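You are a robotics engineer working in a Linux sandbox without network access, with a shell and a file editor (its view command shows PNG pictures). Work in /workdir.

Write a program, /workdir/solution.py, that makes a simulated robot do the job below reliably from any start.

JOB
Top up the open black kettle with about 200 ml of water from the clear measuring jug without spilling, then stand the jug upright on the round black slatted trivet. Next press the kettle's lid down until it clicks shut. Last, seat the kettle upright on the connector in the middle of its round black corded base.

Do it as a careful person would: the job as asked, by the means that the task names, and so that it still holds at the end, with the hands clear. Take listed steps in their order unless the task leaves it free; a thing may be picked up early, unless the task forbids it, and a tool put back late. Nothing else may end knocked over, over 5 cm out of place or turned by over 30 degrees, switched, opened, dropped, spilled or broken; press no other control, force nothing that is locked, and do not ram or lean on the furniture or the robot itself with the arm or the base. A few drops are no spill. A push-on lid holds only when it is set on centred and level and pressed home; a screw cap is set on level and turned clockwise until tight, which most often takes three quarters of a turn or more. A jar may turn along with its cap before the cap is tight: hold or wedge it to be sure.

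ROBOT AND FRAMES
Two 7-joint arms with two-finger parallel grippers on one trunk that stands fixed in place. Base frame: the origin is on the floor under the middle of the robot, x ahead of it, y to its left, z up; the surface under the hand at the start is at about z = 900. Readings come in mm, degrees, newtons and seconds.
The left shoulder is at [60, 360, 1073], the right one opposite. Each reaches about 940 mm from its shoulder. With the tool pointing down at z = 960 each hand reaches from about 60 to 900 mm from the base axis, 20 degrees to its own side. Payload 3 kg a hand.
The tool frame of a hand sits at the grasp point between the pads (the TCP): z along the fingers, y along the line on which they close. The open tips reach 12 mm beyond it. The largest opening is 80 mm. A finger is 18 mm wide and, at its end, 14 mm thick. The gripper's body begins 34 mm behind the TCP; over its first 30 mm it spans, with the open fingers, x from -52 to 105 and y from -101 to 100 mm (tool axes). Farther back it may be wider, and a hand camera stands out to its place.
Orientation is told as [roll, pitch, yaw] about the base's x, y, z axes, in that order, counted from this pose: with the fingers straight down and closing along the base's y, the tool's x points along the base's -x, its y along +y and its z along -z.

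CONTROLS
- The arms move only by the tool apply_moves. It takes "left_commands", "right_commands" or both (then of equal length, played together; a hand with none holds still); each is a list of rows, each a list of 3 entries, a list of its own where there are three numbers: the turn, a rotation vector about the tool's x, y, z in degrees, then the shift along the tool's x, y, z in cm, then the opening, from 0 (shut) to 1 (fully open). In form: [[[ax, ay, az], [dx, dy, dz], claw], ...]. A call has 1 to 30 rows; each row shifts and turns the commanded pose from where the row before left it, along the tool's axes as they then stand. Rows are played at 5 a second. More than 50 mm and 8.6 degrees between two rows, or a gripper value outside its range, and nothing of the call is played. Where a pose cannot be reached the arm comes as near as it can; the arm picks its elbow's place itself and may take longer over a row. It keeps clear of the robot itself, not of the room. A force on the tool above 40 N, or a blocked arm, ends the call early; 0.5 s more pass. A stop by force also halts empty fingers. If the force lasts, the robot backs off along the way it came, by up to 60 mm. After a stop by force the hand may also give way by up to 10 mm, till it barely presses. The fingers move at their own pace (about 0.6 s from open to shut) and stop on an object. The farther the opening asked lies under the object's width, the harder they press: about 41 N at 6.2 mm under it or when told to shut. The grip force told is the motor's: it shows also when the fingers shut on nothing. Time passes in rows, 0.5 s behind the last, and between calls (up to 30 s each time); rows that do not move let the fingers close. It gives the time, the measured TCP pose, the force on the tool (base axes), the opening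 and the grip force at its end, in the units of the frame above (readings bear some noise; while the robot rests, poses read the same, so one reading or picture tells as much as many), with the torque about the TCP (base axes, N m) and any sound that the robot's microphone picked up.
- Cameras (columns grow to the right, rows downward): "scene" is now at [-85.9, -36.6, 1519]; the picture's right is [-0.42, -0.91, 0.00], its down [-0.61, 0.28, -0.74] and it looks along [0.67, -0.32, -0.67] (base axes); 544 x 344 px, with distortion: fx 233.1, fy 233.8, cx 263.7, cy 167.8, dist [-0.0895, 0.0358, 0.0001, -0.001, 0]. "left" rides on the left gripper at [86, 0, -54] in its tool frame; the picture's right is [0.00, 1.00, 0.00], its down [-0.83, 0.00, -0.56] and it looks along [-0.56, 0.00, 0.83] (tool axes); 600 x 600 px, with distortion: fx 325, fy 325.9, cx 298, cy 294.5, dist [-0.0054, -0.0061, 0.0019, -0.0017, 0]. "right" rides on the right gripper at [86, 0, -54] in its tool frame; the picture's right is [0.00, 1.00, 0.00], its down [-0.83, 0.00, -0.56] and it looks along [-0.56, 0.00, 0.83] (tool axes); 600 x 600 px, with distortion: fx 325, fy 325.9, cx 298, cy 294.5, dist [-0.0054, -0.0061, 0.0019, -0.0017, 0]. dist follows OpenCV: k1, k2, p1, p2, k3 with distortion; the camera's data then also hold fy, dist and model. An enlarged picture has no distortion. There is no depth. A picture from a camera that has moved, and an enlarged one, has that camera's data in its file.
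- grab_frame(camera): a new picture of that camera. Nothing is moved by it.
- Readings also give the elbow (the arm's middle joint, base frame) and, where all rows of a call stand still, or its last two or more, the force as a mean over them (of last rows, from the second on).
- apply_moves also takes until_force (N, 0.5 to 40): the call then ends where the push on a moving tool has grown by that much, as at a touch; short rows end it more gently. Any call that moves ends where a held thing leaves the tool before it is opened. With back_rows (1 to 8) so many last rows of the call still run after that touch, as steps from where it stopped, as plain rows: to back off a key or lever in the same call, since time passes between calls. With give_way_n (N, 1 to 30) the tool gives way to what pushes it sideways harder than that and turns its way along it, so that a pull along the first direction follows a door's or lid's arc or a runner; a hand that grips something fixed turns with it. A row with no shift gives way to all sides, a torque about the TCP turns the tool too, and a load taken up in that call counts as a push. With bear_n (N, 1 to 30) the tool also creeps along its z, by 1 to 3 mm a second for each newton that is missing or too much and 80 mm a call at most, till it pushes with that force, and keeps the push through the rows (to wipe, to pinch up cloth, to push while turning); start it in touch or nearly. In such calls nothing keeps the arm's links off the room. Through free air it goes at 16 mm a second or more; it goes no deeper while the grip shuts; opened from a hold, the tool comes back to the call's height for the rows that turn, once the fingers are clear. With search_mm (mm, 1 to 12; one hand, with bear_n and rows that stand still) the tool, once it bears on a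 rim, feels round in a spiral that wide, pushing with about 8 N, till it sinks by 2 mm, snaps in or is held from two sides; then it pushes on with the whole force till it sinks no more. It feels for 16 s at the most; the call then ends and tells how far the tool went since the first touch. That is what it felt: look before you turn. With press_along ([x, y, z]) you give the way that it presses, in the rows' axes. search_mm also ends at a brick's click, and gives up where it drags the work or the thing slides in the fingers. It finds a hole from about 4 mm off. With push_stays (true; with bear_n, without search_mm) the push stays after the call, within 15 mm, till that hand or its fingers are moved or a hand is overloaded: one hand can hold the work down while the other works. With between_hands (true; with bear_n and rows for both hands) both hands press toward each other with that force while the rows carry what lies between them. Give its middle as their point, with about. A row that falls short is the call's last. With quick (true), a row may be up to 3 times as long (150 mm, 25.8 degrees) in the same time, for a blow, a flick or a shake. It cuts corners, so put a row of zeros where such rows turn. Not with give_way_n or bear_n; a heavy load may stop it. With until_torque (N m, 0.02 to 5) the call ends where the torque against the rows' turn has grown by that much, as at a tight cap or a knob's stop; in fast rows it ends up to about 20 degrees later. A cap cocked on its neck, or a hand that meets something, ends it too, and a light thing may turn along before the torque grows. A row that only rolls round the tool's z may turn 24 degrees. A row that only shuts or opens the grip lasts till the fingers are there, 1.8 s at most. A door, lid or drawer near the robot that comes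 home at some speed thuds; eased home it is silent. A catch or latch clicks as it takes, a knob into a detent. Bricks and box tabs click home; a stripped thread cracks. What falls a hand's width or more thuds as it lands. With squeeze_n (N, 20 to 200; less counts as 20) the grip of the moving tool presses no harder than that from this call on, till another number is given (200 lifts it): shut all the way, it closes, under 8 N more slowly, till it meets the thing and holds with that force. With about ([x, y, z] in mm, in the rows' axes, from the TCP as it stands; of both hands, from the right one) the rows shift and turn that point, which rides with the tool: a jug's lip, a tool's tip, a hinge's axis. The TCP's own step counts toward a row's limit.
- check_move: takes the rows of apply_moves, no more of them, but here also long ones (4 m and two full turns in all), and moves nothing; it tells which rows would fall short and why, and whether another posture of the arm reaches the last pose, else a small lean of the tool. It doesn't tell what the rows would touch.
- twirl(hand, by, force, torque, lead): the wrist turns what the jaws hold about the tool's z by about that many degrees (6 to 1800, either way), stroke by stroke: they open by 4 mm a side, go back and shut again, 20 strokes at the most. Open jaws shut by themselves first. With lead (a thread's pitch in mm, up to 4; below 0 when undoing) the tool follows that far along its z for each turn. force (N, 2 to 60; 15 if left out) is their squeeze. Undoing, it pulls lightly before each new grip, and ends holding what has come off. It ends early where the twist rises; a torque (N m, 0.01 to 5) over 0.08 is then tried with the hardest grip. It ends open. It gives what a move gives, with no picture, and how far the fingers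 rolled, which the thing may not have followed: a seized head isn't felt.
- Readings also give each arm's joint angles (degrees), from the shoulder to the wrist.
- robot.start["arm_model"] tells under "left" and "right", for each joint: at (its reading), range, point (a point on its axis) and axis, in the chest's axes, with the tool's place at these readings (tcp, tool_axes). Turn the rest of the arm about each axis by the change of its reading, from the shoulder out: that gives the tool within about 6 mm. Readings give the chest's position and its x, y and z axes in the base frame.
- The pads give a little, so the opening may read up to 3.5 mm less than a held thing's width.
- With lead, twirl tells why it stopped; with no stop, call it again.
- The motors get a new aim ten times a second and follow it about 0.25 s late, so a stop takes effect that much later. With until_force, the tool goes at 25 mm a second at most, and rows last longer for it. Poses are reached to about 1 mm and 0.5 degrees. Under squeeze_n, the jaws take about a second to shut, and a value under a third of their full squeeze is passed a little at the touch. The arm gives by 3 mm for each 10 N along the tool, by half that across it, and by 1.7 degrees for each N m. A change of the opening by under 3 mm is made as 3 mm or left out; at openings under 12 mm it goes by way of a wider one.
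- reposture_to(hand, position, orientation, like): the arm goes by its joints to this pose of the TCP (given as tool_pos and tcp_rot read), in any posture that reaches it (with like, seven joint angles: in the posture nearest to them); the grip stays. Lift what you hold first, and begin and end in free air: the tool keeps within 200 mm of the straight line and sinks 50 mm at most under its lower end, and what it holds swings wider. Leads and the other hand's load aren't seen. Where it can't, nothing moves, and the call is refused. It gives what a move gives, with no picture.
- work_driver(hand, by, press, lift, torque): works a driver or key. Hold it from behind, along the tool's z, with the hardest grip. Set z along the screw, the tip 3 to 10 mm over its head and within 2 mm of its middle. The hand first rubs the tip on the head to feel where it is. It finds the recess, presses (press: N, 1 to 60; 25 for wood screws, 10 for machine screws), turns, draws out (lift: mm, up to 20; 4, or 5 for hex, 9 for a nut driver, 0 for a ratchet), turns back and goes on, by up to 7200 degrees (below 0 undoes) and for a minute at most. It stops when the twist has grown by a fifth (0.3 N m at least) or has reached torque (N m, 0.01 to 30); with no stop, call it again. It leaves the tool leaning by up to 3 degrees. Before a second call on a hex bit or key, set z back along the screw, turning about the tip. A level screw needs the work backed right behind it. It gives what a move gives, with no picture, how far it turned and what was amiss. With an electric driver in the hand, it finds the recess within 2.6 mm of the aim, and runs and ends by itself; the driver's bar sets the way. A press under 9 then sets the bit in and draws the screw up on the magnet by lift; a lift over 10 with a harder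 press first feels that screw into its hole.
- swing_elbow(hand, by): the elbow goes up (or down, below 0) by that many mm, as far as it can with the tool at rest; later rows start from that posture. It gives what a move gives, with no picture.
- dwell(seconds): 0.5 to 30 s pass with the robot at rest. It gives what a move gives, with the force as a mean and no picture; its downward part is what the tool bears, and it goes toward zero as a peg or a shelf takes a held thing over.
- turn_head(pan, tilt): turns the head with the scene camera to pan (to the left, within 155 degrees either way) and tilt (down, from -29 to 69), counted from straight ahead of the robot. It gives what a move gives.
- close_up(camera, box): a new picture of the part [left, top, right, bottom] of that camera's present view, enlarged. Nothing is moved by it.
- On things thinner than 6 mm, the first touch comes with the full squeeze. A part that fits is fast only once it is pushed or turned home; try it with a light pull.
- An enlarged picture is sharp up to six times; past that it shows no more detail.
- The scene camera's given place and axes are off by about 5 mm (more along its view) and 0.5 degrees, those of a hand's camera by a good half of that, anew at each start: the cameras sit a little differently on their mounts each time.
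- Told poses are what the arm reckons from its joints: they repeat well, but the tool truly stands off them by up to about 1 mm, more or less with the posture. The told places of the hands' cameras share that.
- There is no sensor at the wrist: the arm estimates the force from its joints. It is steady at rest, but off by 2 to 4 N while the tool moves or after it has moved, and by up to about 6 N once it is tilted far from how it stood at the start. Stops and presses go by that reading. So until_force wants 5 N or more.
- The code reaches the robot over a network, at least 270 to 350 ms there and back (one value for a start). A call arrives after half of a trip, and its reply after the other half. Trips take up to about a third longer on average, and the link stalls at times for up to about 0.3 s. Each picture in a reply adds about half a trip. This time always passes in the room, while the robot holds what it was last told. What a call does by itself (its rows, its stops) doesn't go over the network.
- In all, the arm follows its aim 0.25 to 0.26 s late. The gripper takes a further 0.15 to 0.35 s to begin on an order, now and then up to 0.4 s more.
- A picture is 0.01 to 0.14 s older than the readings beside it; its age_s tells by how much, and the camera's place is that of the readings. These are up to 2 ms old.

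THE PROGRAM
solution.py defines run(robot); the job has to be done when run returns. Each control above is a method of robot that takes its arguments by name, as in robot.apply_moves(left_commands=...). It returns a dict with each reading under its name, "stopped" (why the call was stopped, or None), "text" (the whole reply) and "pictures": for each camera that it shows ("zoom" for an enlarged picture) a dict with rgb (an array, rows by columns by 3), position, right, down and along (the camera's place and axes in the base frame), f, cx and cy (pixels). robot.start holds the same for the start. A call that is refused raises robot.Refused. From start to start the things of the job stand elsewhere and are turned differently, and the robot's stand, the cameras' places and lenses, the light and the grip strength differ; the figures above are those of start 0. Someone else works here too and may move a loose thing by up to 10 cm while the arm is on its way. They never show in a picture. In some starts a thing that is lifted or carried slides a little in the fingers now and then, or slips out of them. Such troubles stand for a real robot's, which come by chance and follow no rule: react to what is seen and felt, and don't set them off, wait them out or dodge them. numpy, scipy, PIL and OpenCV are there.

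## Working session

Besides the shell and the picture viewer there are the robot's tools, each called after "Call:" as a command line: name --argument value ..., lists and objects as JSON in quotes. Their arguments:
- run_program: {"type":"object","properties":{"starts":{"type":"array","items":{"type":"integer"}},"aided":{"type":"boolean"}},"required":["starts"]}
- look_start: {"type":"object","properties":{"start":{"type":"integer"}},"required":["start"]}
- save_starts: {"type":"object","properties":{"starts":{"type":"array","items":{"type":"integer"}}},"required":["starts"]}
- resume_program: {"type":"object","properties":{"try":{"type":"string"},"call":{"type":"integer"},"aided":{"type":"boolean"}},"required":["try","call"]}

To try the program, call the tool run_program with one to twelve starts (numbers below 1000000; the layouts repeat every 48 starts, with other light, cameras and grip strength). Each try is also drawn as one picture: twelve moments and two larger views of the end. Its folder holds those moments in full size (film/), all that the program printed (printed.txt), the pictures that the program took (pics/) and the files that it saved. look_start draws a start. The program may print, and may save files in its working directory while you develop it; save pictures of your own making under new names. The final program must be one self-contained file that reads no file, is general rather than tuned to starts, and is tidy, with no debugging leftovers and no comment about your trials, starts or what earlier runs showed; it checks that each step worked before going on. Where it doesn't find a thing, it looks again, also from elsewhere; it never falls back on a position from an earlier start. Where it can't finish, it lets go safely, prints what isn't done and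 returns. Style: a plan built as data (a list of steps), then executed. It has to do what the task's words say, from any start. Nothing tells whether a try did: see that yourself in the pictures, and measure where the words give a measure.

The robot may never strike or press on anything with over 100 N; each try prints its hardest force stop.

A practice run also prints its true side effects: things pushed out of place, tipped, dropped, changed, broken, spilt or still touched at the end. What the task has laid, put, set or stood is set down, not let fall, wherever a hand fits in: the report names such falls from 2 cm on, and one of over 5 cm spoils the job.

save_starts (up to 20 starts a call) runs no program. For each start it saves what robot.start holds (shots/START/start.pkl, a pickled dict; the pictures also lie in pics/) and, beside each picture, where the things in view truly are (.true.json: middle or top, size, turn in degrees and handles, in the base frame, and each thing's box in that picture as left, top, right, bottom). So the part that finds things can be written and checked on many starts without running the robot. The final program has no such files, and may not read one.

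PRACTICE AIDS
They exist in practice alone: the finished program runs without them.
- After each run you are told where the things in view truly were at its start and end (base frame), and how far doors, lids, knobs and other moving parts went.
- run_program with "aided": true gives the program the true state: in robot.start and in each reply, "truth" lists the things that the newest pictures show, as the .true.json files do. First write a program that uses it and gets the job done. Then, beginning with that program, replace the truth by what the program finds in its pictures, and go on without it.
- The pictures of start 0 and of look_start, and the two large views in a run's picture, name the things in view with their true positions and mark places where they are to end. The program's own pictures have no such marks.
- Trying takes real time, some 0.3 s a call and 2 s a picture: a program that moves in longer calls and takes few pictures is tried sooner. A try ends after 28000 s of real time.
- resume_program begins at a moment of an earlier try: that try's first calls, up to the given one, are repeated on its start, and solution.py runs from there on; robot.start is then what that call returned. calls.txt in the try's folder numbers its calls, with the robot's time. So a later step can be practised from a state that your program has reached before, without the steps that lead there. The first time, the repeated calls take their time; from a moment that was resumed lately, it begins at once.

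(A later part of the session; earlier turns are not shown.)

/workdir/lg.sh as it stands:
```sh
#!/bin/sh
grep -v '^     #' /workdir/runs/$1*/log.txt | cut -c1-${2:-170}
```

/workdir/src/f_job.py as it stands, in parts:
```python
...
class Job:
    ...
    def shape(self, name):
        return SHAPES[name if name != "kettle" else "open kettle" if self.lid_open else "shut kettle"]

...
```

Call:
run_program --starts '[255,256,258,260,261,262,263,265,267,268,270,271]'

```text
start 255: the program ran to its end; ended at 346 s after 135 calls; force stops 0; side effects: spilled 97 ml or g; something was spilt; picture: runs/048_start255/film.png
truly, at the start (base frame, mm): measuring jug middle [410.0, -412.0, 972.0], turned -60.0 degrees; kettle middle [462.0, 195.0, 998.0], turned 122.0 degrees; trivet top [607.0, -146.0, 918.0], turned 69.0 degrees; kettle lid middle [450.0, 213.0, 1156.0], turned to 81.8 degrees (shut 0.0, open 82.0); kettle base top [945.0, 327.0, 917.0], turned -58.0 degrees
truly, at the end (base frame, mm): measuring jug middle [611.0, -162.0, 990.0], turned -72.0 degrees; kettle middle [920.0, 305.0, 1014.0], turned -141.0 degrees; kettle lid middle [943.0, 322.0, 1115.0], turned to -0.0 degrees (shut 0.0, open 82.0); tap spout middle [712.0, 640.0, 1172.0], turned to 0.0 degrees (shut 0.0, open 60.0); whisk middle [390.0, -650.0, 926.0], turned 0.0 degrees; slotted turner middle [433.0, -570.0, 916.0], turned 0.0 degrees; right zone key middle [574.0, -650.0, 905.0], slid to -0.0 (shut 0.0, open 2.0)
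truly, parts that move: kettle lid turns from 0 (shut) to 82 (open) degrees: 81.8 at the start, -0 to 81.9 on the way, -0 at the end; right zone key slides from 0 (shut) to 2 (open) mm: -0 at the start, -0 to -0 on the way, -0 at the end; tap spout turns from 0 (shut) to 60 (open) degrees: 0 at the start, 0 to 0 on the way, 0 at the end; kettle switch turns from 0 (shut) to 14 (open) degrees: 0 at the start, 0 to 0 on the way, 0 at the end; top drawer unit drawer slides from 0 (shut) to 635 (open) mm: 0 at the start, 0 to 0 on the way, 0 at the end; plus key slides from 0 (shut) to 2 (open) mm: -0 at the start, -0 to -0 on the way, -0 at the end; left zone key slides from 0 (shut) to 2 (open) mm: -0 at the start, -0 to -0 on the way, -0 at the end; minus key slides from 0 (shut) to 2 (open) mm: -0 at the start, -0 to -0 on the way, -0 at the end
Poured about 198 ml.
Done.

start 256: the program ran to its end; ended at 296 s after 115 calls; force stops 0; side effects: none; picture: runs/048_start256/film.png
truly, at the start (base frame, mm): measuring jug middle [392.0, -387.0, 972.0], turned -68.0 degrees; kettle middle [376.0, -44.0, 998.0], turned 76.0 degrees; trivet top [602.0, -235.0, 918.0], turned -174.0 degrees; kettle lid middle [381.0, -22.0, 1156.0], turned to 81.8 degrees (shut 0.0, open 82.0); kettle base top [959.0, 292.0, 917.0], turned -121.0 degrees
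truly, at the end (base frame, mm): measuring jug middle [595.0, -250.0, 990.0], turned -119.0 degrees; kettle middle [934.0, 279.0, 1014.0], turned -151.0 degrees; kettle lid middle [959.0, 293.0, 1115.0], turned to -0.0 degrees (shut 0.0, open 82.0); slotted turner middle [433.0, -620.0, 916.0], turned 0.0 degrees; whisk middle [390.0, -700.0, 926.0], turned 0.0 degrees; left zone key middle [574.0, -590.0, 905.0], slid to -0.0 (shut 0.0, open 2.0)
truly, parts that move: kettle lid turns from 0 (shut) to 82 (open) degrees: 81.8 at the start, -0 to 81.8 on the way, -0 at the end; minus key slides from 0 (shut) to 2 (open) mm: -0 at the start, -0 to -0 on the way, -0 at the end; hob power key slides from 0 (shut) to 2 (open) mm: -0 at the start, -0 to -0 on the way, -0 at the end; plus key slides from 0 (shut) to 2 (open) mm: -0 at the start, -0 to -0 on the way, -0 at the end; left zone key slides from 0 (shut) to 2 (open) mm: -0 at the start, -0 to -0 on the way, -0 at the end; right zone key slides from 0 (shut) to 2 (open) mm: -0 at the start, -0 to -0 on the way, -0 at the end; kettle switch turns from 0 (shut) to 14 (open) degrees: 0 at the start, 0 to 0 on the way, 0 at the end; top drawer unit drawer slides from 0 (shut) to 635 (open) mm: 0 at the start, 0 to 0 on the way, 0 at the end
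Trouble while trying to pour 200 ml from the jug into the kettle: the jug has slid in the fingers.
Poured about 206 ml.
Done.

start 258: the program ran to its end; ended at 329 s after 125 calls; force stops 0; side effects: none; picture: runs/048_start258/film.png
truly, at the start (base frame, mm): measuring jug middle [280.0, -281.0, 972.0], turned -47.0 degrees; kettle middle [423.0, -9.0, 998.0], turned 15.0 degrees; trivet top [563.0, -227.0, 918.0], turned -86.0 degrees; kettle lid middle [444.0, -3.0, 1156.0], turned to 81.8 degrees (shut 0.0, open 82.0); kettle base top [859.0, 316.0, 917.0], turned -13.0 degrees
truly, at the end (base frame, mm): measuring jug middle [569.0, -216.0, 990.0], turned 64.0 degrees; kettle middle [839.0, 297.0, 1014.0], turned -144.0 degrees; kettle lid middle [862.0, 313.0, 1115.0], turned to -0.0 degrees (shut 0.0, open 82.0); tap spout middle [612.0, 590.0, 1172.0], turned to 0.0 degrees (shut 0.0, open 60.0); slotted turner middle [333.0, -620.0, 916.0], turned 0.0 degrees; whisk middle [290.0, -700.0, 926.0], turned 0.0 degrees; left zone key middle [474.0, -590.0, 905.0], slid to -0.0 (shut 0.0, open 2.0); right zone key middle [474.0, -700.0, 905.0], slid to -0.0 (shut 0.0, open 2.0); plus key middle [474.0, -525.0, 905.0], slid to -0.0 (shut 0.0, open 2.0); minus key middle [474.0, -485.0, 905.0], slid to -0.0 (shut 0.0, open 2.0); hob power key middle [474.0, -440.0, 905.0], slid to -0.0 (shut 0.0, open 2.0)
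truly, parts that move: kettle lid turns from 0 (shut) to 82 (open) degrees: 81.8 at the start, -0 to 81.9 on the way, -0 at the end; kettle switch turns from 0 (shut) to 14 (open) degrees: 0 at the start, 0 to 0 on the way, 0 at the end; top drawer unit drawer slides from 0 (shut) to 635 (open) mm: 0 at the start, 0 to 0 on the way, 0 at the end; hob power key slides from 0 (shut) to 2 (open) mm: -0 at the start, -0 to -0 on the way, -0 at the end; second drawer unit drawer slides from 0 (shut) to 635 (open) mm: 0 at the start, 0 to 0 on the way, 0 at the end; minus key slides from 0 (shut) to 2 (open) mm: -0 at the start, -0 to -0 on the way, -0 at the end; plus key slides from 0 (shut) to 2 (open) mm: -0 at the start, -0 to -0 on the way, -0 at the end; left zone key slides from 0 (shut) to 2 (open) mm: -0 at the start, -0 to -0 on the way, -0 at the end
Poured about 204 ml.
Done.

start 260: the program ran to its end; ended at 335 s after 123 calls; force stops 0; side effects: none; picture: runs/048_start260/film.png
truly, at the start (base frame, mm): measuring jug middle [430.0, -353.0, 972.0], turned -16.0 degrees; kettle middle [327.0, 194.0, 998.0], turned -53.0 degrees; trivet top [564.0, -84.0, 918.0], turned -107.0 degrees; kettle lid middle [340.0, 177.0, 1156.0], turned to 82.0 degrees (shut 0.0, open 82.0); kettle base top [777.0, 330.0, 920.0], turned -123.0 degrees; tap spout middle [662.0, 640.0, 1172.0], turned to 0.0 degrees (shut 0.0, open 60.0); hob power key middle [524.0, -390.0, 905.0], slid to -0.0 (shut 0.0, open 2.0); duck piece middle [684.0, -443.0, 924.0], turned -90.0 degrees; duck piece middle [714.0, -405.0, 924.0], turned -90.0 degrees; minus key middle [524.0, -435.0, 905.0], slid to -0.0 (shut 0.0, open 2.0); duck piece middle [706.0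, -441.0, 920.0], turned -90.0 degrees; duck piece middle [721.0, -432.0, 920.0], turned -90.0 degrees; duck piece middle [745.0, -395.0, 925.0], turned -90.0 degrees; plus key middle [524.0, -475.0, 905.0], slid to -0.0 (shut 0.0, open 2.0)
truly, at the end (base frame, mm): measuring jug middle [574.0, -96.0, 990.0], turned -56.0 degrees; kettle middle [752.0, 310.0, 1016.0], turned -143.0 degrees; kettle lid middle [771.0, 324.0, 1118.0], turned to -0.0 degrees (shut 0.0, open 82.0); tap spout middle [662.0, 640.0, 1172.0], turned to 0.0 degrees (shut 0.0, open 60.0); whisk middle [340.0, -650.0, 926.0], turned 0.0 degrees; slotted turner middle [383.0, -570.0, 916.0], turned 0.0 degrees; right zone key middle [524.0, -650.0, 905.0], slid to -0.0 (shut 0.0, open 2.0); left zone key middle [524.0, -540.0, 905.0], slid to -0.0 (shut 0.0, open 2.0); plus key middle [524.0, -475.0, 905.0], slid to -0.0 (shut 0.0, open 2.0)
truly, parts that move: kettle lid turns from 0 (shut) to 82 (open) degrees: 82 at the start, -0 to 82 on the way, -0 at the end; tap spout turns from 0 (shut) to 60 (open) degrees: 0 at the start, 0 to 0 on the way, 0 at the end; hob power key slides from 0 (shut) to 2 (open) mm: -0 at the start, -0 to -0 on the way, -0 at the end; minus key slides from 0 (shut) to 2 (open) mm: -0 at the start, -0 to -0 on the way, -0 at the end; plus key slides from 0 (shut) to 2 (open) mm: -0 at the start, -0 to -0 on the way, -0 at the end; kettle switch turns from 0 (shut) to 14 (open) degrees: 0 at the start, 0 to 0 on the way, 0 at the end; top drawer unit drawer slides from 0 (shut) to 635 (open) mm: 0 at the start, 0 to 0 on the way, 0 at the end; left zone key slides from 0 (shut) to 2 (open) mm: -0 at the start, -0 to -0 on the way, -0 at the end
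Poured about 203 ml.
Done.

start 261: the program ran to its end; ended at 336 s after 127 calls; force stops 0; side effects: none; picture: runs/048_start261/film.png
truly, at the start (base frame, mm): measuring jug middle [271.0, -292.0, 972.0], turned 63.0 degrees; kettle middle [431.0, 106.0, 998.0], turned -20.0 degrees; trivet top [541.0, -161.0, 918.0], turned 80.0 degrees; kettle lid middle [452.0, 99.0, 1156.0], turned to 81.8 degrees (shut 0.0, open 82.0); kettle base top [845.0, 356.0, 920.0], turned -78.0 degrees
truly, at the end (base frame, mm): measuring jug middle [548.0, -174.0, 990.0], turned -52.0 degrees; kettle middle [818.0, 341.0, 1016.0], turned -154.0 degrees; kettle lid middle [840.0, 350.0, 1118.0], turned to -0.0 degrees (shut 0.0, open 82.0); tap spout middle [612.0, 640.0, 1172.0], turned to 0.0 degrees (shut 0.0, open 60.0); slotted turner middle [333.0, -570.0, 916.0], turned 0.0 degrees; whisk middle [290.0, -650.0, 926.0], turned 0.0 degrees; right zone key middle [474.0, -650.0, 905.0], slid to -0.0 (shut 0.0, open 2.0); left zone key middle [474.0, -540.0, 905.0], slid to -0.0 (shut 0.0, open 2.0); plus key middle [474.0, -475.0, 905.0], slid to -0.0 (shut 0.0, open 2.0)
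truly, parts that move: kettle lid turns from 0 (shut) to 82 (open) degrees: 81.8 at the start, -0 to 81.9 on the way, -0 at the end; kettle switch turns from 0 (shut) to 14 (open) degrees: 0 at the start, 0 to 0 on the way, 0 at the end; top drawer unit drawer slides from 0 (shut) to 635 (open) mm: 0 at the start, 0 to 0 on the way, 0 at the end; hob power key slides from 0 (shut) to 2 (open) mm: -0 at the start, -0 to -0 on the way, -0 at the end; minus key slides from 0 (shut) to 2 (open) mm: -0 at the start, -0 to -0 on the way, -0 at the end; plus key slides from 0 (shut) to 2 (open) mm: -0 at the start, -0 to -0 on the way, -0 at the end; left zone key slides from 0 (shut) to 2 (open) mm: -0 at the start, -0 to -0 on the way, -0 at the end; tap spout turns from 0 (shut) to 60 (open) degrees: 0 at the start, 0 to 0 on the way, 0 at the end
Poured about 201 ml.
Done.

start 262: the program ran to its end; ended at 343 s after 127 calls; force stops 0; side effects: none; picture: runs/048_start262/film.png
truly, at the start (base frame, mm): measuring jug middle [306.0, -474.0, 972.0], turned -20.0 degrees; kettle middle [500.0, 56.0, 998.0], turned 27.0 degrees; trivet top [613.0, -221.0, 918.0], turned -166.0 degrees; kettle lid middle [519.0, 67.0, 1156.0], turned to 81.8 degrees (shut 0.0, open 82.0); kettle base top [765.0, 128.0, 917.0], turned -112.0 degrees
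truly, at the end (base frame, mm): measuring jug middle [597.0, -216.0, 990.0], turned 169.0 degrees; kettle middle [734.0, 118.0, 1014.0], turned -157.0 degrees; kettle lid middle [760.0, 128.0, 1115.0], turned to -0.0 degrees (shut 0.0, open 82.0); slotted turner middle [383.0, -670.0, 916.0], turned 0.0 degrees; whisk middle [340.0, -750.0, 926.0], turned 0.0 degrees; left zone key middle [524.0, -640.0, 905.0], slid to -0.0 (shut 0.0, open 2.0); plus key middle [524.0, -575.0, 905.0], slid to -0.0 (shut 0.0, open 2.0); minus key middle [524.0, -535.0, 905.0], slid to -0.0 (shut 0.0, open 2.0); hob power key middle [524.0, -490.0, 905.0], slid to -0.0 (shut 0.0, open 2.0); right zone key middle [524.0, -750.0, 905.0], slid to -0.0 (shut 0.0, open 2.0)
truly, parts that move: kettle lid turns from 0 (shut) to 82 (open) degrees: 81.8 at the start, -0 to 81.8 on the way, -0 at the end; hob power key slides from 0 (shut) to 2 (open) mm: -0 at the start, -0 to -0 on the way, -0 at the end; minus key slides from 0 (shut) to 2 (open) mm: -0 at the start, -0 to -0 on the way, -0 at the end; plus key slides from 0 (shut) to 2 (open) mm: -0 at the start, -0 to -0 on the way, -0 at the end; left zone key slides from 0 (shut) to 2 (open) mm: -0 at the start, -0 to -0 on the way, -0 at the end; right zone key slides from 0 (shut) to 2 (open) mm: -0 at the start, -0 to -0 on the way, -0 at the end; tap spout turns from 0 (shut) to 60 (open) degrees: 0 at the start, 0 to 0 on the way, 0 at the end; tap lever turns from 0 (shut) to 40 (open) degrees: 0 at the start, 0 to 0 on the way, 0 at the end
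Poured about 205 ml.
Done.

start 263: the program ran to its end; ended at 370 s after 138 calls; force stops 0; side effects: none; picture: runs/048_start263/film.png
truly, at the start (base frame, mm): measuring jug middle [422.0, -478.0, 972.0], turned -164.0 degrees; kettle middle [447.0, 31.0, 998.0], turned -61.0 degrees; trivet top [535.0, -261.0, 918.0], turned -92.0 degrees; kettle lid middle [458.0, 13.0, 1156.0], turned to 81.8 degrees (shut 0.0, open 82.0); kettle base top [906.0, 220.0, 917.0], turned -113.0 degrees
truly, at the end (base frame, mm): measuring jug middle [528.0, -250.0, 990.0], turned 114.0 degrees; kettle middle [879.0, 213.0, 1014.0], turned -165.0 degrees; kettle lid middle [906.0, 220.0, 1115.0], turned to -0.0 degrees (shut 0.0, open 82.0); slotted turner middle [383.0, -670.0, 916.0], turned 0.0 degrees; whisk middle [340.0, -750.0, 926.0], turned 0.0 degrees; left zone key middle [524.0, -640.0, 905.0], slid to -0.0 (shut 0.0, open 2.0); plus key middle [524.0, -575.0, 905.0], slid to -0.0 (shut 0.0, open 2.0); minus key middle [524.0, -535.0, 905.0], slid to -0.0 (shut 0.0, open 2.0); hob power key middle [524.0, -490.0, 905.0], slid to -0.0 (shut 0.0, open 2.0); right zone key middle [524.0, -750.0, 905.0], slid to -0.0 (shut 0.0, open 2.0)
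truly, parts that move: kettle lid turns from 0 (shut) to 82 (open) degrees: 81.8 at the start, -0 to 81.8 on the way, -0 at the end; left zone key slides from 0 (shut) to 2 (open) mm: -0 at the start, -0 to -0 on the way, -0 at the end; right zone key slides from 0 (shut) to 2 (open) mm: -0 at the start, -0 to -0 on the way, -0 at the end; plus key slides from 0 (shut) to 2 (open) mm: -0 at the start, -0 to -0 on the way, -0 at the end; kettle switch turns from 0 (shut) to 14 (open) degrees: 0 at the start, 0 to 0 on the way, 0 at the end; tap spout turns from 0 (shut) to 60 (open) degrees: 0 at the start, 0 to 0 on the way, 0 at the end; tap lever turns from 0 (shut) to 40 (open) degrees: 0 at the start, 0 to 0 on the way, 0 at the end; top drawer unit drawer slides from 0 (shut) to 635 (open) mm: 0 at the start, 0 to 0 on the way, 0 at the end
Poured about 194 ml.
Done.

start 265: the program ran to its end; ended at 398 s after 161 calls; force stops 0; side effects: none; picture: runs/048_start265/film.png
truly, at the start (base frame, mm): measuring jug middle [353.0, -352.0, 972.0], turned -26.0 degrees; kettle middle [398.0, 36.0, 998.0], turned 152.0 degrees; trivet top [600.0, -190.0, 918.0], turned -90.0 degrees; kettle lid middle [379.0, 46.0, 1156.0], turned to 81.8 degrees (shut 0.0, open 82.0); kettle base top [891.0, 323.0, 917.0], turned 159.0 degrees; kettle switch middle [423.0, 132.0, 922.0], turned to 0.0 degrees (shut 0.0, open 14.0)
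truly, at the end (base frame, mm): measuring jug middle [600.0, -176.0, 990.0], turned 83.0 degrees; kettle middle [873.0, 349.0, 1016.0], turned 166.0 degrees; kettle lid middle [896.0, 343.0, 1118.0], turned to -0.0 degrees (shut 0.0, open 82.0); tap spout middle [662.0, 640.0, 1172.0], turned to 0.0 degrees (shut 0.0, open 60.0); whisk middle [340.0, -650.0, 926.0], turned 0.0 degrees; slotted turner middle [383.0, -570.0, 916.0], turned 0.0 degrees; right zone key middle [524.0, -650.0, 905.0], slid to -0.0 (shut 0.0, open 2.0); left zone key middle [524.0, -540.0, 905.0], slid to -0.0 (shut 0.0, open 2.0)
truly, parts that move: kettle lid turns from 0 (shut) to 82 (open) degrees: 81.8 at the start, -0 to 81.8 on the way, -0 at the end; kettle switch turns from 0 (shut) to 14 (open) degrees: 0 at the start, 0 to 0 on the way, 0 at the end; hob power key slides from 0 (shut) to 2 (open) mm: -0 at the start, -0 to -0 on the way, -0 at the end; minus key slides from 0 (shut) to 2 (open) mm: -0 at the start, -0 to -0 on the way, -0 at the end; plus key slides from 0 (shut) to 2 (open) mm: -0 at the start, -0 to -0 on the way, -0 at the end; left zone key slides from 0 (shut) to 2 (open) mm: -0 at the start, -0 to -0 on the way, -0 at the end; right zone key slides from 0 (shut) to 2 (open) mm: -0 at the start, -0 to -0 on the way, -0 at the end; top drawer unit drawer slides from 0 (shut) to 635 (open) mm: 0 at the start, 0 to 0 on the way, 0 at the end
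Poured about 200 ml.
Trouble while trying to seat the kettle on its base: the kettle stands off the middle of its base.
Done.

start 267: the program ran to its end; ended at 350 s after 131 calls; force stops 0; side effects: none; picture: runs/048_start267/film.png
truly, at the start (base frame, mm): measuring jug middle [522.0, -216.0, 972.0], turned 178.0 degrees; kettle middle [392.0, 129.0, 998.0], turned 180.0 degrees; trivet top [672.0, -46.0, 918.0], turned -3.0 degrees; kettle lid middle [370.0, 129.0, 1156.0], turned to 81.8 degrees (shut 0.0, open 82.0); kettle base top [930.0, 391.0, 924.0], turned 113.0 degrees
truly, at the end (base frame, mm): measuring jug middle [673.0, -63.0, 990.0], turned -86.0 degrees; kettle middle [896.0, 407.0, 1018.0], turned 166.0 degrees; kettle lid middle [919.0, 407.0, 1120.0], turned to -0.0 degrees (shut 0.0, open 82.0); tap spout middle [712.0, 640.0, 1172.0], turned to 0.0 degrees (shut 0.0, open 60.0); whisk middle [390.0, -650.0, 926.0], turned 0.0 degrees; slotted turner middle [433.0, -570.0, 916.0], turned 0.0 degrees; right zone key middle [574.0, -650.0, 905.0], slid to -0.0 (shut 0.0, open 2.0)
truly, parts that move: kettle lid turns from 0 (shut) to 82 (open) degrees: 81.8 at the start, -0 to 81.8 on the way, -0 at the end; hob power key slides from 0 (shut) to 2 (open) mm: -0 at the start, -0 to -0 on the way, -0 at the end; minus key slides from 0 (shut) to 2 (open) mm: -0 at the start, -0 to -0 on the way, -0 at the end; top drawer unit drawer slides from 0 (shut) to 635 (open) mm: 0 at the start, 0 to 0 on the way, 0 at the end; plus key slides from 0 (shut) to 2 (open) mm: -0 at the start, -0 to -0 on the way, -0 at the end; left zone key slides from 0 (shut) to 2 (open) mm: -0 at the start, -0 to -0 on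 the way, -0 at the end; kettle switch turns from 0 (shut) to 14 (open) degrees: 0 at the start, 0 to 0 on the way, -0 at the end; tap spout turns from 0 (shut) to 60 (open) degrees: 0 at the start, 0 to 0 on the way, 0 at the end
Poured about 195 ml.
Done.

start 268: the program ran to its end; ended at 317 s after 120 calls; force stops 0; side effects: none; picture: runs/048_start268/film.png
truly, at the start (base frame, mm): measuring jug middle [253.0, -223.0, 972.0], turned 69.0 degrees; kettle middle [400.0, 146.0, 998.0], turned -154.0 degrees; trivet top [561.0, -165.0, 918.0], turned -81.0 degrees; kettle lid middle [380.0, 136.0, 1156.0], turned to 81.8 degrees (shut 0.0, open 82.0); kettle base top [828.0, 349.0, 920.0], turned 117.0 degrees; duck piece middle [664.0, -405.0, 924.0], turned -90.0 degrees; duck piece middle [634.0, -443.0, 924.0], turned -90.0 degrees; duck piece middle [695.0, -395.0, 925.0], turned -90.0 degrees; duck piece middle [656.0, -441.0, 920.0], turned -90.0 degrees; duck piece middle [671.0, -432.0, 920.0], turned -90.0 degrees; hob power key middle [474.0, -390.0, 905.0], slid to -0.0 (shut 0.0, open 2.0); duck piece middle [651.0, -504.0, 919.0], turned -90.0 degrees; minus key middle [474.0, -435.0, 905.0], slid to -0.0 (shut 0.0, open 2.0); duck piece middle [689.0, -475.0, 919.0], turned -90.0 degrees; duck piece middle [630.0, -533.0, 921.0], turned -90.0 degrees; plus key middle [474.0, -475.0, 905.0], slid to -0.0 (shut 0.0, open 2.0)
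truly, at the end (base frame, mm): measuring jug middle [568.0, -180.0, 990.0], turned -64.0 degrees; kettle middle [803.0, 347.0, 1019.0], turned -172.0 degrees; kettle lid middle [834.0, 345.0, 1119.0], turned to -0.0 degrees (shut 0.0, open 82.0); tap spout middle [612.0, 640.0, 1172.0], turned to 0.0 degrees (shut 0.0, open 60.0); slotted turner middle [333.0, -570.0, 916.0], turned 0.0 degrees; whisk middle [290.0, -650.0, 926.0], turned 0.0 degrees; right zone key middle [474.0, -650.0, 905.0], slid to -0.0 (shut 0.0, open 2.0); left zone key middle [474.0, -540.0, 905.0], slid to -0.0 (shut 0.0, open 2.0); plus key middle [474.0, -475.0, 905.0], slid to -0.0 (shut 0.0, open 2.0)
truly, parts that move: kettle lid turns from 0 (shut) to 82 (open) degrees: 81.8 at the start, -0 to 81.8 on the way, -0 at the end; hob power key slides from 0 (shut) to 2 (open) mm: -0 at the start, -0 to -0 on the way, -0 at the end; minus key slides from 0 (shut) to 2 (open) mm: -0 at the start, -0 to -0 on the way, -0 at the end; plus key slides from 0 (shut) to 2 (open) mm: -0 at the start, -0 to -0 on the way, -0 at the end; top drawer unit drawer slides from 0 (shut) to 635 (open) mm: 0 at the start, 0 to 0 on the way, 0 at the end; left zone key slides from 0 (shut) to 2 (open) mm: -0 at the start, -0 to -0 on the way, -0 at the end; kettle switch turns from 0 (shut) to 14 (open) degrees: 0 at the start, 0 to 0 on the way, 0 at the end; second drawer unit drawer slides from 0 (shut) to 635 (open) mm: 0 at the start, 0 to 0 on the way, 0 at the end
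Poured about 200 ml.
Done.

start 270: the program ran to its end; ended at 341 s after 128 calls; force stops 0; side effects: none; picture: runs/048_start270/film.png
truly, at the start (base frame, mm): measuring jug middle [382.0, -248.0, 972.0], turned 14.0 degrees; kettle middle [417.0, 40.0, 998.0], turned -1.0 degrees; trivet top [638.0, -193.0, 918.0], turned 170.0 degrees; kettle lid middle [439.0, 40.0, 1156.0], turned to 81.8 degrees (shut 0.0, open 82.0); kettle base top [749.0, 286.0, 917.0], turned -127.0 degrees
truly, at the end (base frame, mm): measuring jug middle [623.0, -190.0, 990.0], turned 164.0 degrees; kettle middle [721.0, 271.0, 1014.0], turned -154.0 degrees; kettle lid middle [747.0, 283.0, 1115.0], turned to -0.0 degrees (shut 0.0, open 82.0); tap spout middle [662.0, 640.0, 1172.0], turned to 0.0 degrees (shut 0.0, open 60.0); whisk middle [340.0, -650.0, 926.0], turned 0.0 degrees; slotted turner middle [383.0, -570.0, 916.0], turned 0.0 degrees; right zone key middle [524.0, -650.0, 905.0], slid to -0.0 (shut 0.0, open 2.0); left zone key middle [524.0, -540.0, 905.0], slid to -0.0 (shut 0.0, open 2.0)
truly, parts that move: kettle lid turns from 0 (shut) to 82 (open) degrees: 81.8 at the start, -0 to 81.8 on the way, -0 at the end; kettle switch turns from 0 (shut) to 14 (open) degrees: 0 at the start, 0 to 0 on the way, 0 at the end; hob power key slides from 0 (shut) to 2 (open) mm: -0 at the start, -0 to -0 on the way, -0 at the end; minus key slides from 0 (shut) to 2 (open) mm: -0 at the start, -0 to -0 on the way, -0 at the end; plus key slides from 0 (shut) to 2 (open) mm: -0 at the start, -0 to -0 on the way, -0 at the end; top drawer unit drawer slides from 0 (shut) to 635 (open) mm: 0 at the start, 0 to 0 on the way, 0 at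 the end; left zone key slides from 0 (shut) to 2 (open) mm: -0 at the start, -0 to -0 on the way, -0 at the end; middle zone key slides from 0 (shut) to 2 (open) mm: -0 at the start, -0 to -0 on the way, -0 at the end
Poured about 198 ml.
Done.

start 271: the program ran to its end; ended at 282 s after 109 calls; force stops 0; side effects: none; picture: runs/048_start271/film.png
truly, at the start (base frame, mm): measuring jug middle [312.0, -449.0, 972.0], turned -10.0 degrees; kettle middle [307.0, 58.0, 998.0], turned 99.0 degrees; trivet top [559.0, -261.0, 918.0], turned -124.0 degrees; kettle lid middle [303.0, 79.0, 1156.0], turned to 81.8 degrees (shut 0.0, open 82.0); kettle base top [909.0, 242.0, 917.0], turned 41.0 degrees
truly, at the end (base frame, mm): measuring jug middle [552.0, -250.0, 990.0], turned 115.0 degrees; kettle middle [878.0, 227.0, 1014.0], turned -151.0 degrees; kettle lid middle [903.0, 240.0, 1115.0], turned to -0.0 degrees (shut 0.0, open 82.0); tap spout middle [662.0, 540.0, 1172.0], turned to 0.0 degrees (shut 0.0, open 60.0); slotted turner middle [383.0, -670.0, 916.0], turned 0.0 degrees; whisk middle [340.0, -750.0, 926.0], turned 0.0 degrees; left zone key middle [524.0, -640.0, 905.0], slid to -0.0 (shut 0.0, open 2.0); plus key middle [524.0, -575.0, 905.0], slid to -0.0 (shut 0.0, open 2.0); minus key middle [524.0, -535.0, 905.0], slid to -0.0 (shut 0.0, open 2.0); hob power key middle [524.0, -490.0, 905.0], slid to -0.0 (shut 0.0, open 2.0); right zone key middle [524.0, -750.0, 905.0], slid to -0.0 (shut 0.0, open 2.0)
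truly, parts that move: kettle lid turns from 0 (shut) to 82 (open) degrees: 81.8 at the start, -0 to 81.8 on the way, -0 at the end; hob power key slides from 0 (shut) to 2 (open) mm: -0 at the start, -0 to -0 on the way, -0 at the end; minus key slides from 0 (shut) to 2 (open) mm: -0 at the start, -0 to -0 on the way, -0 at the end; plus key slides from 0 (shut) to 2 (open) mm: -0 at the start, -0 to -0 on the way, -0 at the end; left zone key slides from 0 (shut) to 2 (open) mm: -0 at the start, -0 to -0 on the way, -0 at the end; right zone key slides from 0 (shut) to 2 (open) mm: -0 at the start, -0 to -0 on the way, -0 at the end; kettle switch turns from 0 (shut) to 14 (open) degrees: 0 at the start, 0 to 0 on the way, -0 at the end; tap spout turns from 0 (shut) to 60 (open) degrees: 0 at the start, 0 to 0 on the way, 0 at the end
Poured about 200 ml.
Done.
```

```bash
cd /workdir; cut -c1-160 runs/048_start255/log.txt | sed -n 10,70p; ./lg.sh 048_start265 | sed -n '/seat the kettle/,$p'
```

```text
  search base [946.9 324.5 900.    0. ] 0.90 77 | [ 611.  -148.6  900.     0. ] 0.63 139 err 
     #4 call 4
  lid open 1.00 29
== have the kettle's lid open t 3.9 call 4
== pour 200 ml from the jug into the kettle t 3.9 call 4
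   ! refused reposture_to posture_to was refused: it found no way there; nothing moved left [  6.1 -11.8  18.5  73.7  10.8 128.1  30. ] -> [-22.2 -11.1  11.1  8
   ! refused reposture_to posture_to was refused: it found no way there; nothing moved left [  6.2 -11.7  18.5  73.6  10.8 128.1  30. ] -> [-22.2 -11.1  11.1  8
  watch right kettle [ 490.    9. 1223.] 6.1s
  search open kettle [478.3 167.4 120.3] 0.68 439 | [478.  167.   94.2] 0.52 399 err 
     #5 call 17
  confirmed kettle [478.3 168.  900.  121.7  -0. ] true None
  took kettle 24.3 45.2 F [-1.2, 0.3, -10.5]
  advanced [400.6  50.  904.9 101.7   0.1] [-34.   6.  40. 133.  59. 111. -52.] w 23.9
  let go [401.   50.5 899.2 101.7   0.1] F [-0.6, 0.6, -7.0] call 22
   ! apply_moves None ['heard: click']
  watch left kettle [ 470.  214. 1208.] 15.3s
  search open kettle [422.   49.2 118.8] 0.60 288 | [421.5  49.4 -62.4] 0.48 248 err 
     #6 call 27
  search open kettle [421.7  47.5 117.9] 0.79 271 | [422.   47.   85.8] 0.50 270 err 
     #7 call 32
  search jug [ 402.5 -399.9  -62.2] 0.97 68 | [ 298.2 -449.4   43.1] 0.33 79 err 
     #8 call 32
  search trivet [ 606.9 -147.8   -0. ] 1.00 133 | [ 650.7 -152.7    0. ] 0.29 121 err 
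     #9 call 32
  search base [947.5 324.4 900.    0. ] 0.88 57 | [947.4 324.5 900.    0. ] 0.88 57 err 
     #10 call 32
  slid ('kettle', 'left', [81.0, 0.0, 179.0], [-0.6, 0.8, 0.0], 'ease 11.0 cost 0.2', [441.0, 93.0, 900.0, 101.0, 0.0]) to [400.   50.  900.  101.4   0. ] is [4
  arranged ['jug', 'kettle'] 290.5s ('jug', 'right', [77.0, 0.0, 129.0], [-0.6, 0.0, -0.8], 'ease 5.1 cost 2.8', [622.0, -195.0, 952.0, -72.0, 0.0])
  search jug [ 402.9 -398.1  -63.2] 0.80 183 | [ 440.6 -286.1  102.7] 0.35 65 err 
     #11 call 35
  confirmed jug [ 403.  -398.1  900.   -62.9   -0. ] true None
  water 256 0.35 in 170..600
  took jug 22.0 44.9 F [-0.9, 1.3, -5.0]
  in_hand jug [ 403.8 -398.8  939.7  -63.3    0.5] roll -0.2 0.90 moved [ 0.1  0.   0.3  0.  -0.4 -0. ] true None
     #12 call 39
  watch left kettle [ 561.  208. 1165.] 20.2s
   still open kettle 0.66 388 by 1.8
     #13 call 41
  stays kettle True [421.6  47.4 117.8] true None
  advanced [ 565.3  -49.7 1103.4  -32.2   19.8] [-11.  22.  48.  69.  -2. 102.  68.] w 22.0
   still open kettle 0.66 388 by 1.8
     #14 call 44
  stays kettle True [421.6  47.4 117.8] true None
  in_hand jug [ 566.4  -50.4 1103.2  -32.2   20. ] roll -0.0 0.92 moved [ 0.7 -0.   0.   0.  -0.6 -0. ] true None
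     #15 call 45
  in_hand jug [ 574.9  -55.6 1102.4  -32.2   43.6] roll 0.1 0.88 moved [ 0.7  0.  -0.6  0.  -0.1 -0. ] true None
     #16 call 47
  in_hand jug [ 574.7  -55.5 1106.2  -31.9   50. ] roll -0.1 0.90 moved [ 0.1 -0.  -0.2  0.  -0.2  0. ] true None
     #17 call 49
  in_hand jug [ 577.   -56.6 1153.1  -32.    74.9] roll -0.1 0.83 moved [ 0.9 -0.  -0.1  0.  -0.4  0. ] true None
     #18 call 52
  in_hand jug [ 575.1  -55.9 1159.6  -31.7   77.3] roll -0.1 0.81 moved [ 1.1 -0.  -0.8  0.   0.1 -0. ] true None
     #19 call 55
  advanced [ 404.2 -397.4  941.   -72.2    0. ] [-47. -14.  17. 133.  26.  89.  34.] w 21.7
  in_hand jug [ 405.1 -400.   940.2  -72.2    1.4] roll 0.2 0.80 moved [ 0.5 -0.   0.7  0.  -1.3 -0. ] true None
     #20 call 62
  water 56 0.33 in 0..286
== stand the jug on the trivet t 185.1 call 62
  watch left trivet [ 700.   56. 1035.] 49.0s
   still trivet 0.98 114 by 3.1
     #21 call 64
== seat the kettle on its base t 179.1 call 64
  watch left base [ 798.  393. 1147.] 7.3s
  search base [889.5 321.4 900.3   0.6] 0.87 134 | [915.3 354.9 899.9   2.9] 0.49 126 err 
  arranged ['kettle'] 1.4s ('kettle', 'left', [81.0, 0.0, 179.0], [-0.4, -0.9, -0.0], 'ease 13.9 cost 0.5', [851.0, 276.0, 917.0, 164.0, 0.0])
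  watch right kettle [ 446.  -90. 1256.] 6.1s
  search shut kettle [425.2  19.7 151.8] 0.77 455 | [425.   19.8 163.2] 0.50 479 err 
  confirmed kettle [425.3  19.7 900.  151.8  -0. ] true None
  took kettle 24.7 40.0 F [0.3, -1.1, -14.4]
  in_hand kettle [430.1  18.3 942.6 151.9  -1.7] roll 0.2 0.88 moved [ 0.  -1.1  0.   0.3  0.7 -0.1] true None
  watch right base [ 697.  -92. 1208.] 11.5s
   still base 0.98 63 by 2.4
  stays base True [889.6 321.4   0. ] true None
  advanced [888.6 319.6 956.3 163.6   0.2] [  21.   25.  -10.   97. -102.   64.   35.] w 24.7
   still base 0.93 41 by 4.1
  stays base True [889.6 321.4   0. ] true None
  in_hand kettle [886.9 319.1 956.2 162.9   0.3] roll 0.1 0.78 moved [ 1.3 -0.4 -0.   0.   0.6 -0.8] true None
  in_hand kettle [891.3 322.9 944.  161.8  -0.5] roll -1.6 0.72 moved [ 2.1 -0.3 -0.1 -1.3  1.2 -2.3] true None
  let go [892.8 320.3 920.2 161.6  -1.6] F [-3.7, 1.1, -2.9] call 96
  watch right kettle [ 789.   63. 1296.] 22.8s
  watch left kettle [ 676.  264. 1166.] 8.4s
  search shut kettle [901.4 325.8 165.2] 0.90 350 | [889.9 329.6  39.2] 0.64 302 err 
  confirmed kettle [902.3 326.5 926.2 164.9  -5.9] true None
  seated [ 3.8 -7.4  9.3] lean 5.9 kettle [902.3 326.5 926.2 164.9  -5.9] base [898.5 333.9 900.4] true None None
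TROUBLE the kettle stands off the middle of its base call 104
== seat the kettle on its base t 284.4 call 112
  watch right kettle [ 759.  147. 1171.] 27.6s
  watch left kettle [ 785.  371. 1281.] 9.7s
  search shut kettle [887.2 328.6  31.3] 0.64 257 | [898.7 322.5 163.6] 0.58 463 err 
  confirmed kettle [903.  324.4 927.3 164.9  -6.5] true None
  seated [  2.5 -10.   10.4] lean 6.5 kettle [903.  324.4 927.3 164.9  -6.5] base [900.5 334.4 900.4] true None None
  arranged ['kettle'] 0.6s ('kettle', 'left', [81.0, 0.0, 179.0], [-0.4, -0.9, -0.0], 'ease 11.4 cost 0.2', [863.0, 288.0, 917.0, 165.0, 0.0])
   ! posture off [ 74.2  -3.1 -63.7  82.7 -47.6  94.   33.5] [-15.1   1.4  13.7  -0.2   1.7  -0.7  -0.8]
  watch right kettle [ 776.   21. 1228.] 16.5s
  search shut kettle [900.8 326.4 164.7] 0.70 311 | [896.8 332.   71.5] 0.61 400 err 
  confirmed kettle [904.3 325.4 926.7 164.4  -6.8] true None
  took kettle 24.7 40.1 F [-0.6, -0.8, -15.7]
  in_hand kettle [908.4 325.4 972.4 163.6  -9.3] roll -0.5 0.65 moved [ 3.1 -0.7 -0.   0.   1.4 -0.8] true None
  watch right base [ 714. -104. 1172.] 11.2s
   still base 0.86 43 by 1.2
  stays base True [900.5 334.4   0. ] true None
  advanced [901.1 334.9 957.4 163.7  -0.2] [ 144.  -45. -117.   97. -133.   90.   22.] w 24.7
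   still base 0.90 42 by 1.1
  stays base True [900.5 334.4   0. ] true None
  in_hand kettle [901.  335.2 957.6 163.6  -0.4] roll -0.1 0.77 moved [ 3.8 -0.5 -0.  -0.2  1.5 -0.9] true None
  in_hand kettle [900.5 335.2 942.3 163.6  -0.2] roll -0.4 0.74 moved [ 4.1  0.  -0.  -0.3  1.7 -0.9] true None
  let go [901.2 335.  917.5 163.9  -0.5] F [-3.6, 1.8, -8.4] call 146
  watch right kettle [ 840.   -9. 1169.] 7.8s
  watch left kettle [ 717.  207. 1162.] 4.5s
  search shut kettle [909.  340.5 165.9] 0.84 429 | [910.2 348.5 170. ] 0.69 422 err 
  confirmed kettle [909.  341.1 920.7 166.   -3.1] true None
  seated [7.1 4.4 3.8] lean 3.1 kettle [909.  341.1 920.7 166.   -3.1] base [901.9 336.7 900.4] true None None
== take the hands clear t 372.2 call 153
end t 397.8
```

View /workdir/runs/048_start255/film.png

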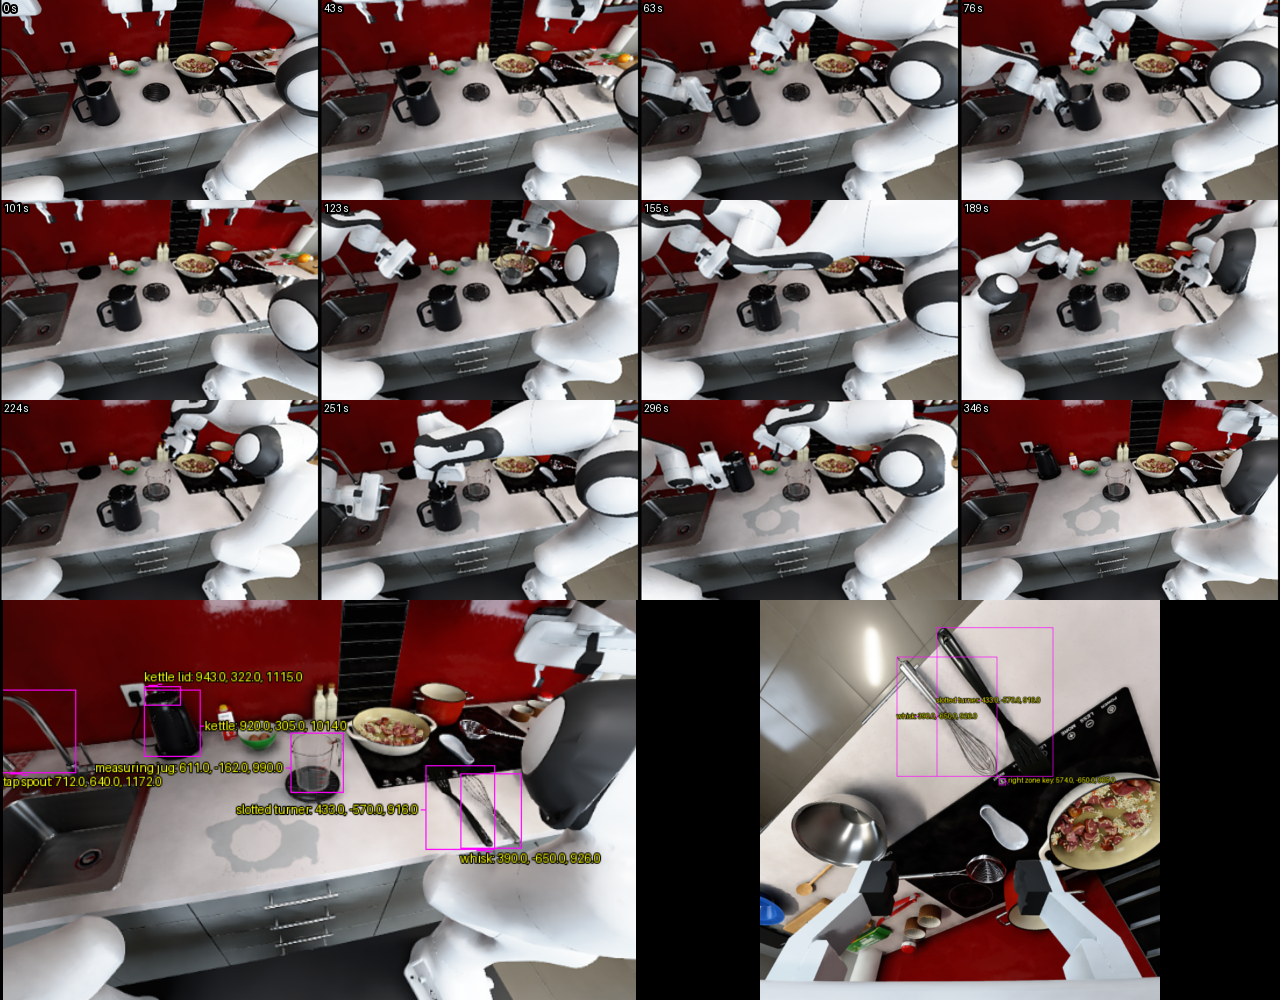

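```bash
cd /workdir; sed -n 14,30p runs/048_start255/calls.txt | cut -c1-260; ls runs/048_start255/film runs/048_start255/pics | head -70
```

```text
14 60.3 s reposture_to
15 62.7 s reposture_to
16 63.0 s grab_frame
17 63.5 s grab_frame
18 69.0 s apply_moves
19 71.3 s apply_moves
20 73.2 s apply_moves
21 76.4 s apply_moves
22 78.4 s apply_moves
23 80.2 s apply_moves
24 81.8 s apply_moves
25 84.1 s reposture_to
26 86.0 s reposture_to
27 86.3 s grab_frame
28 89.0 s reposture_to
29 90.6 s reposture_to
30 92.9 s reposture_to
runs/048_start255/film:
00_0s.png
01_43s.png
02_63s.png
03_76s.png
04_101s.png
05_123s.png
06_155s.png
07_189s.png
08_224s.png
09_251s.png
10_296s.png
11_346s.png

runs/048_start255/pics:
000_left.json
000_left.png
000_right.json
000_right.png
000_scene.json
000_scene.png
003_right.json
003_right.png
004_left.json
004_left.png
024_left.json
024_left.png
025_right.json
025_right.png
038_left.json
038_left.png
043_right.json
043_right.png
044_left.json
044_left.png
048_right.json
048_right.png
053_right.json
053_right.png
056_left.json
056_left.png
060_left.json
060_left.png
061_right.json
061_right.png
064_right.json
064_right.png
066_right.json
066_right.png
070_right.json
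070_right.png
074_right.json
074_right.png
083_right.json
083_right.png
086_left.json
086_left.png
088_left.json
088_left.png
089_right.json
089_right.png
092_right.json
092_right.png
098_right.json
098_right.png
108_right.json
108_right.png
109_left.json
109_left.png
124_left.json
```

```bash
cd /workdir; python3 - <<'E'
import cv2,numpy as np
R='runs/048_start255/'
ims=[cv2.imread(R+p) for p in('film/02_63s.png','film/03_76s.png','film/04_101s.png','pics/024_left.png','pics/025_right.png','pics/038_left.png')]
print([i.shape for i in ims])
top=[cv2.resize(i[:, :int(i.shape[1]*.62)],(600,600)) for i in ims[:3]]
g=lambda i:(255*(i/255)**.6).astype(np.uint8)
cv2.imwrite('v/m.png',np.vstack([np.hstack([g(i) for i in top]),np.hstack([g(i) for i in ims[3:]])]))
E
```

```text
[(400, 640, 3), (400, 640, 3), (400, 640, 3), (600, 600, 3), (600, 600, 3), (600, 600, 3)]
```

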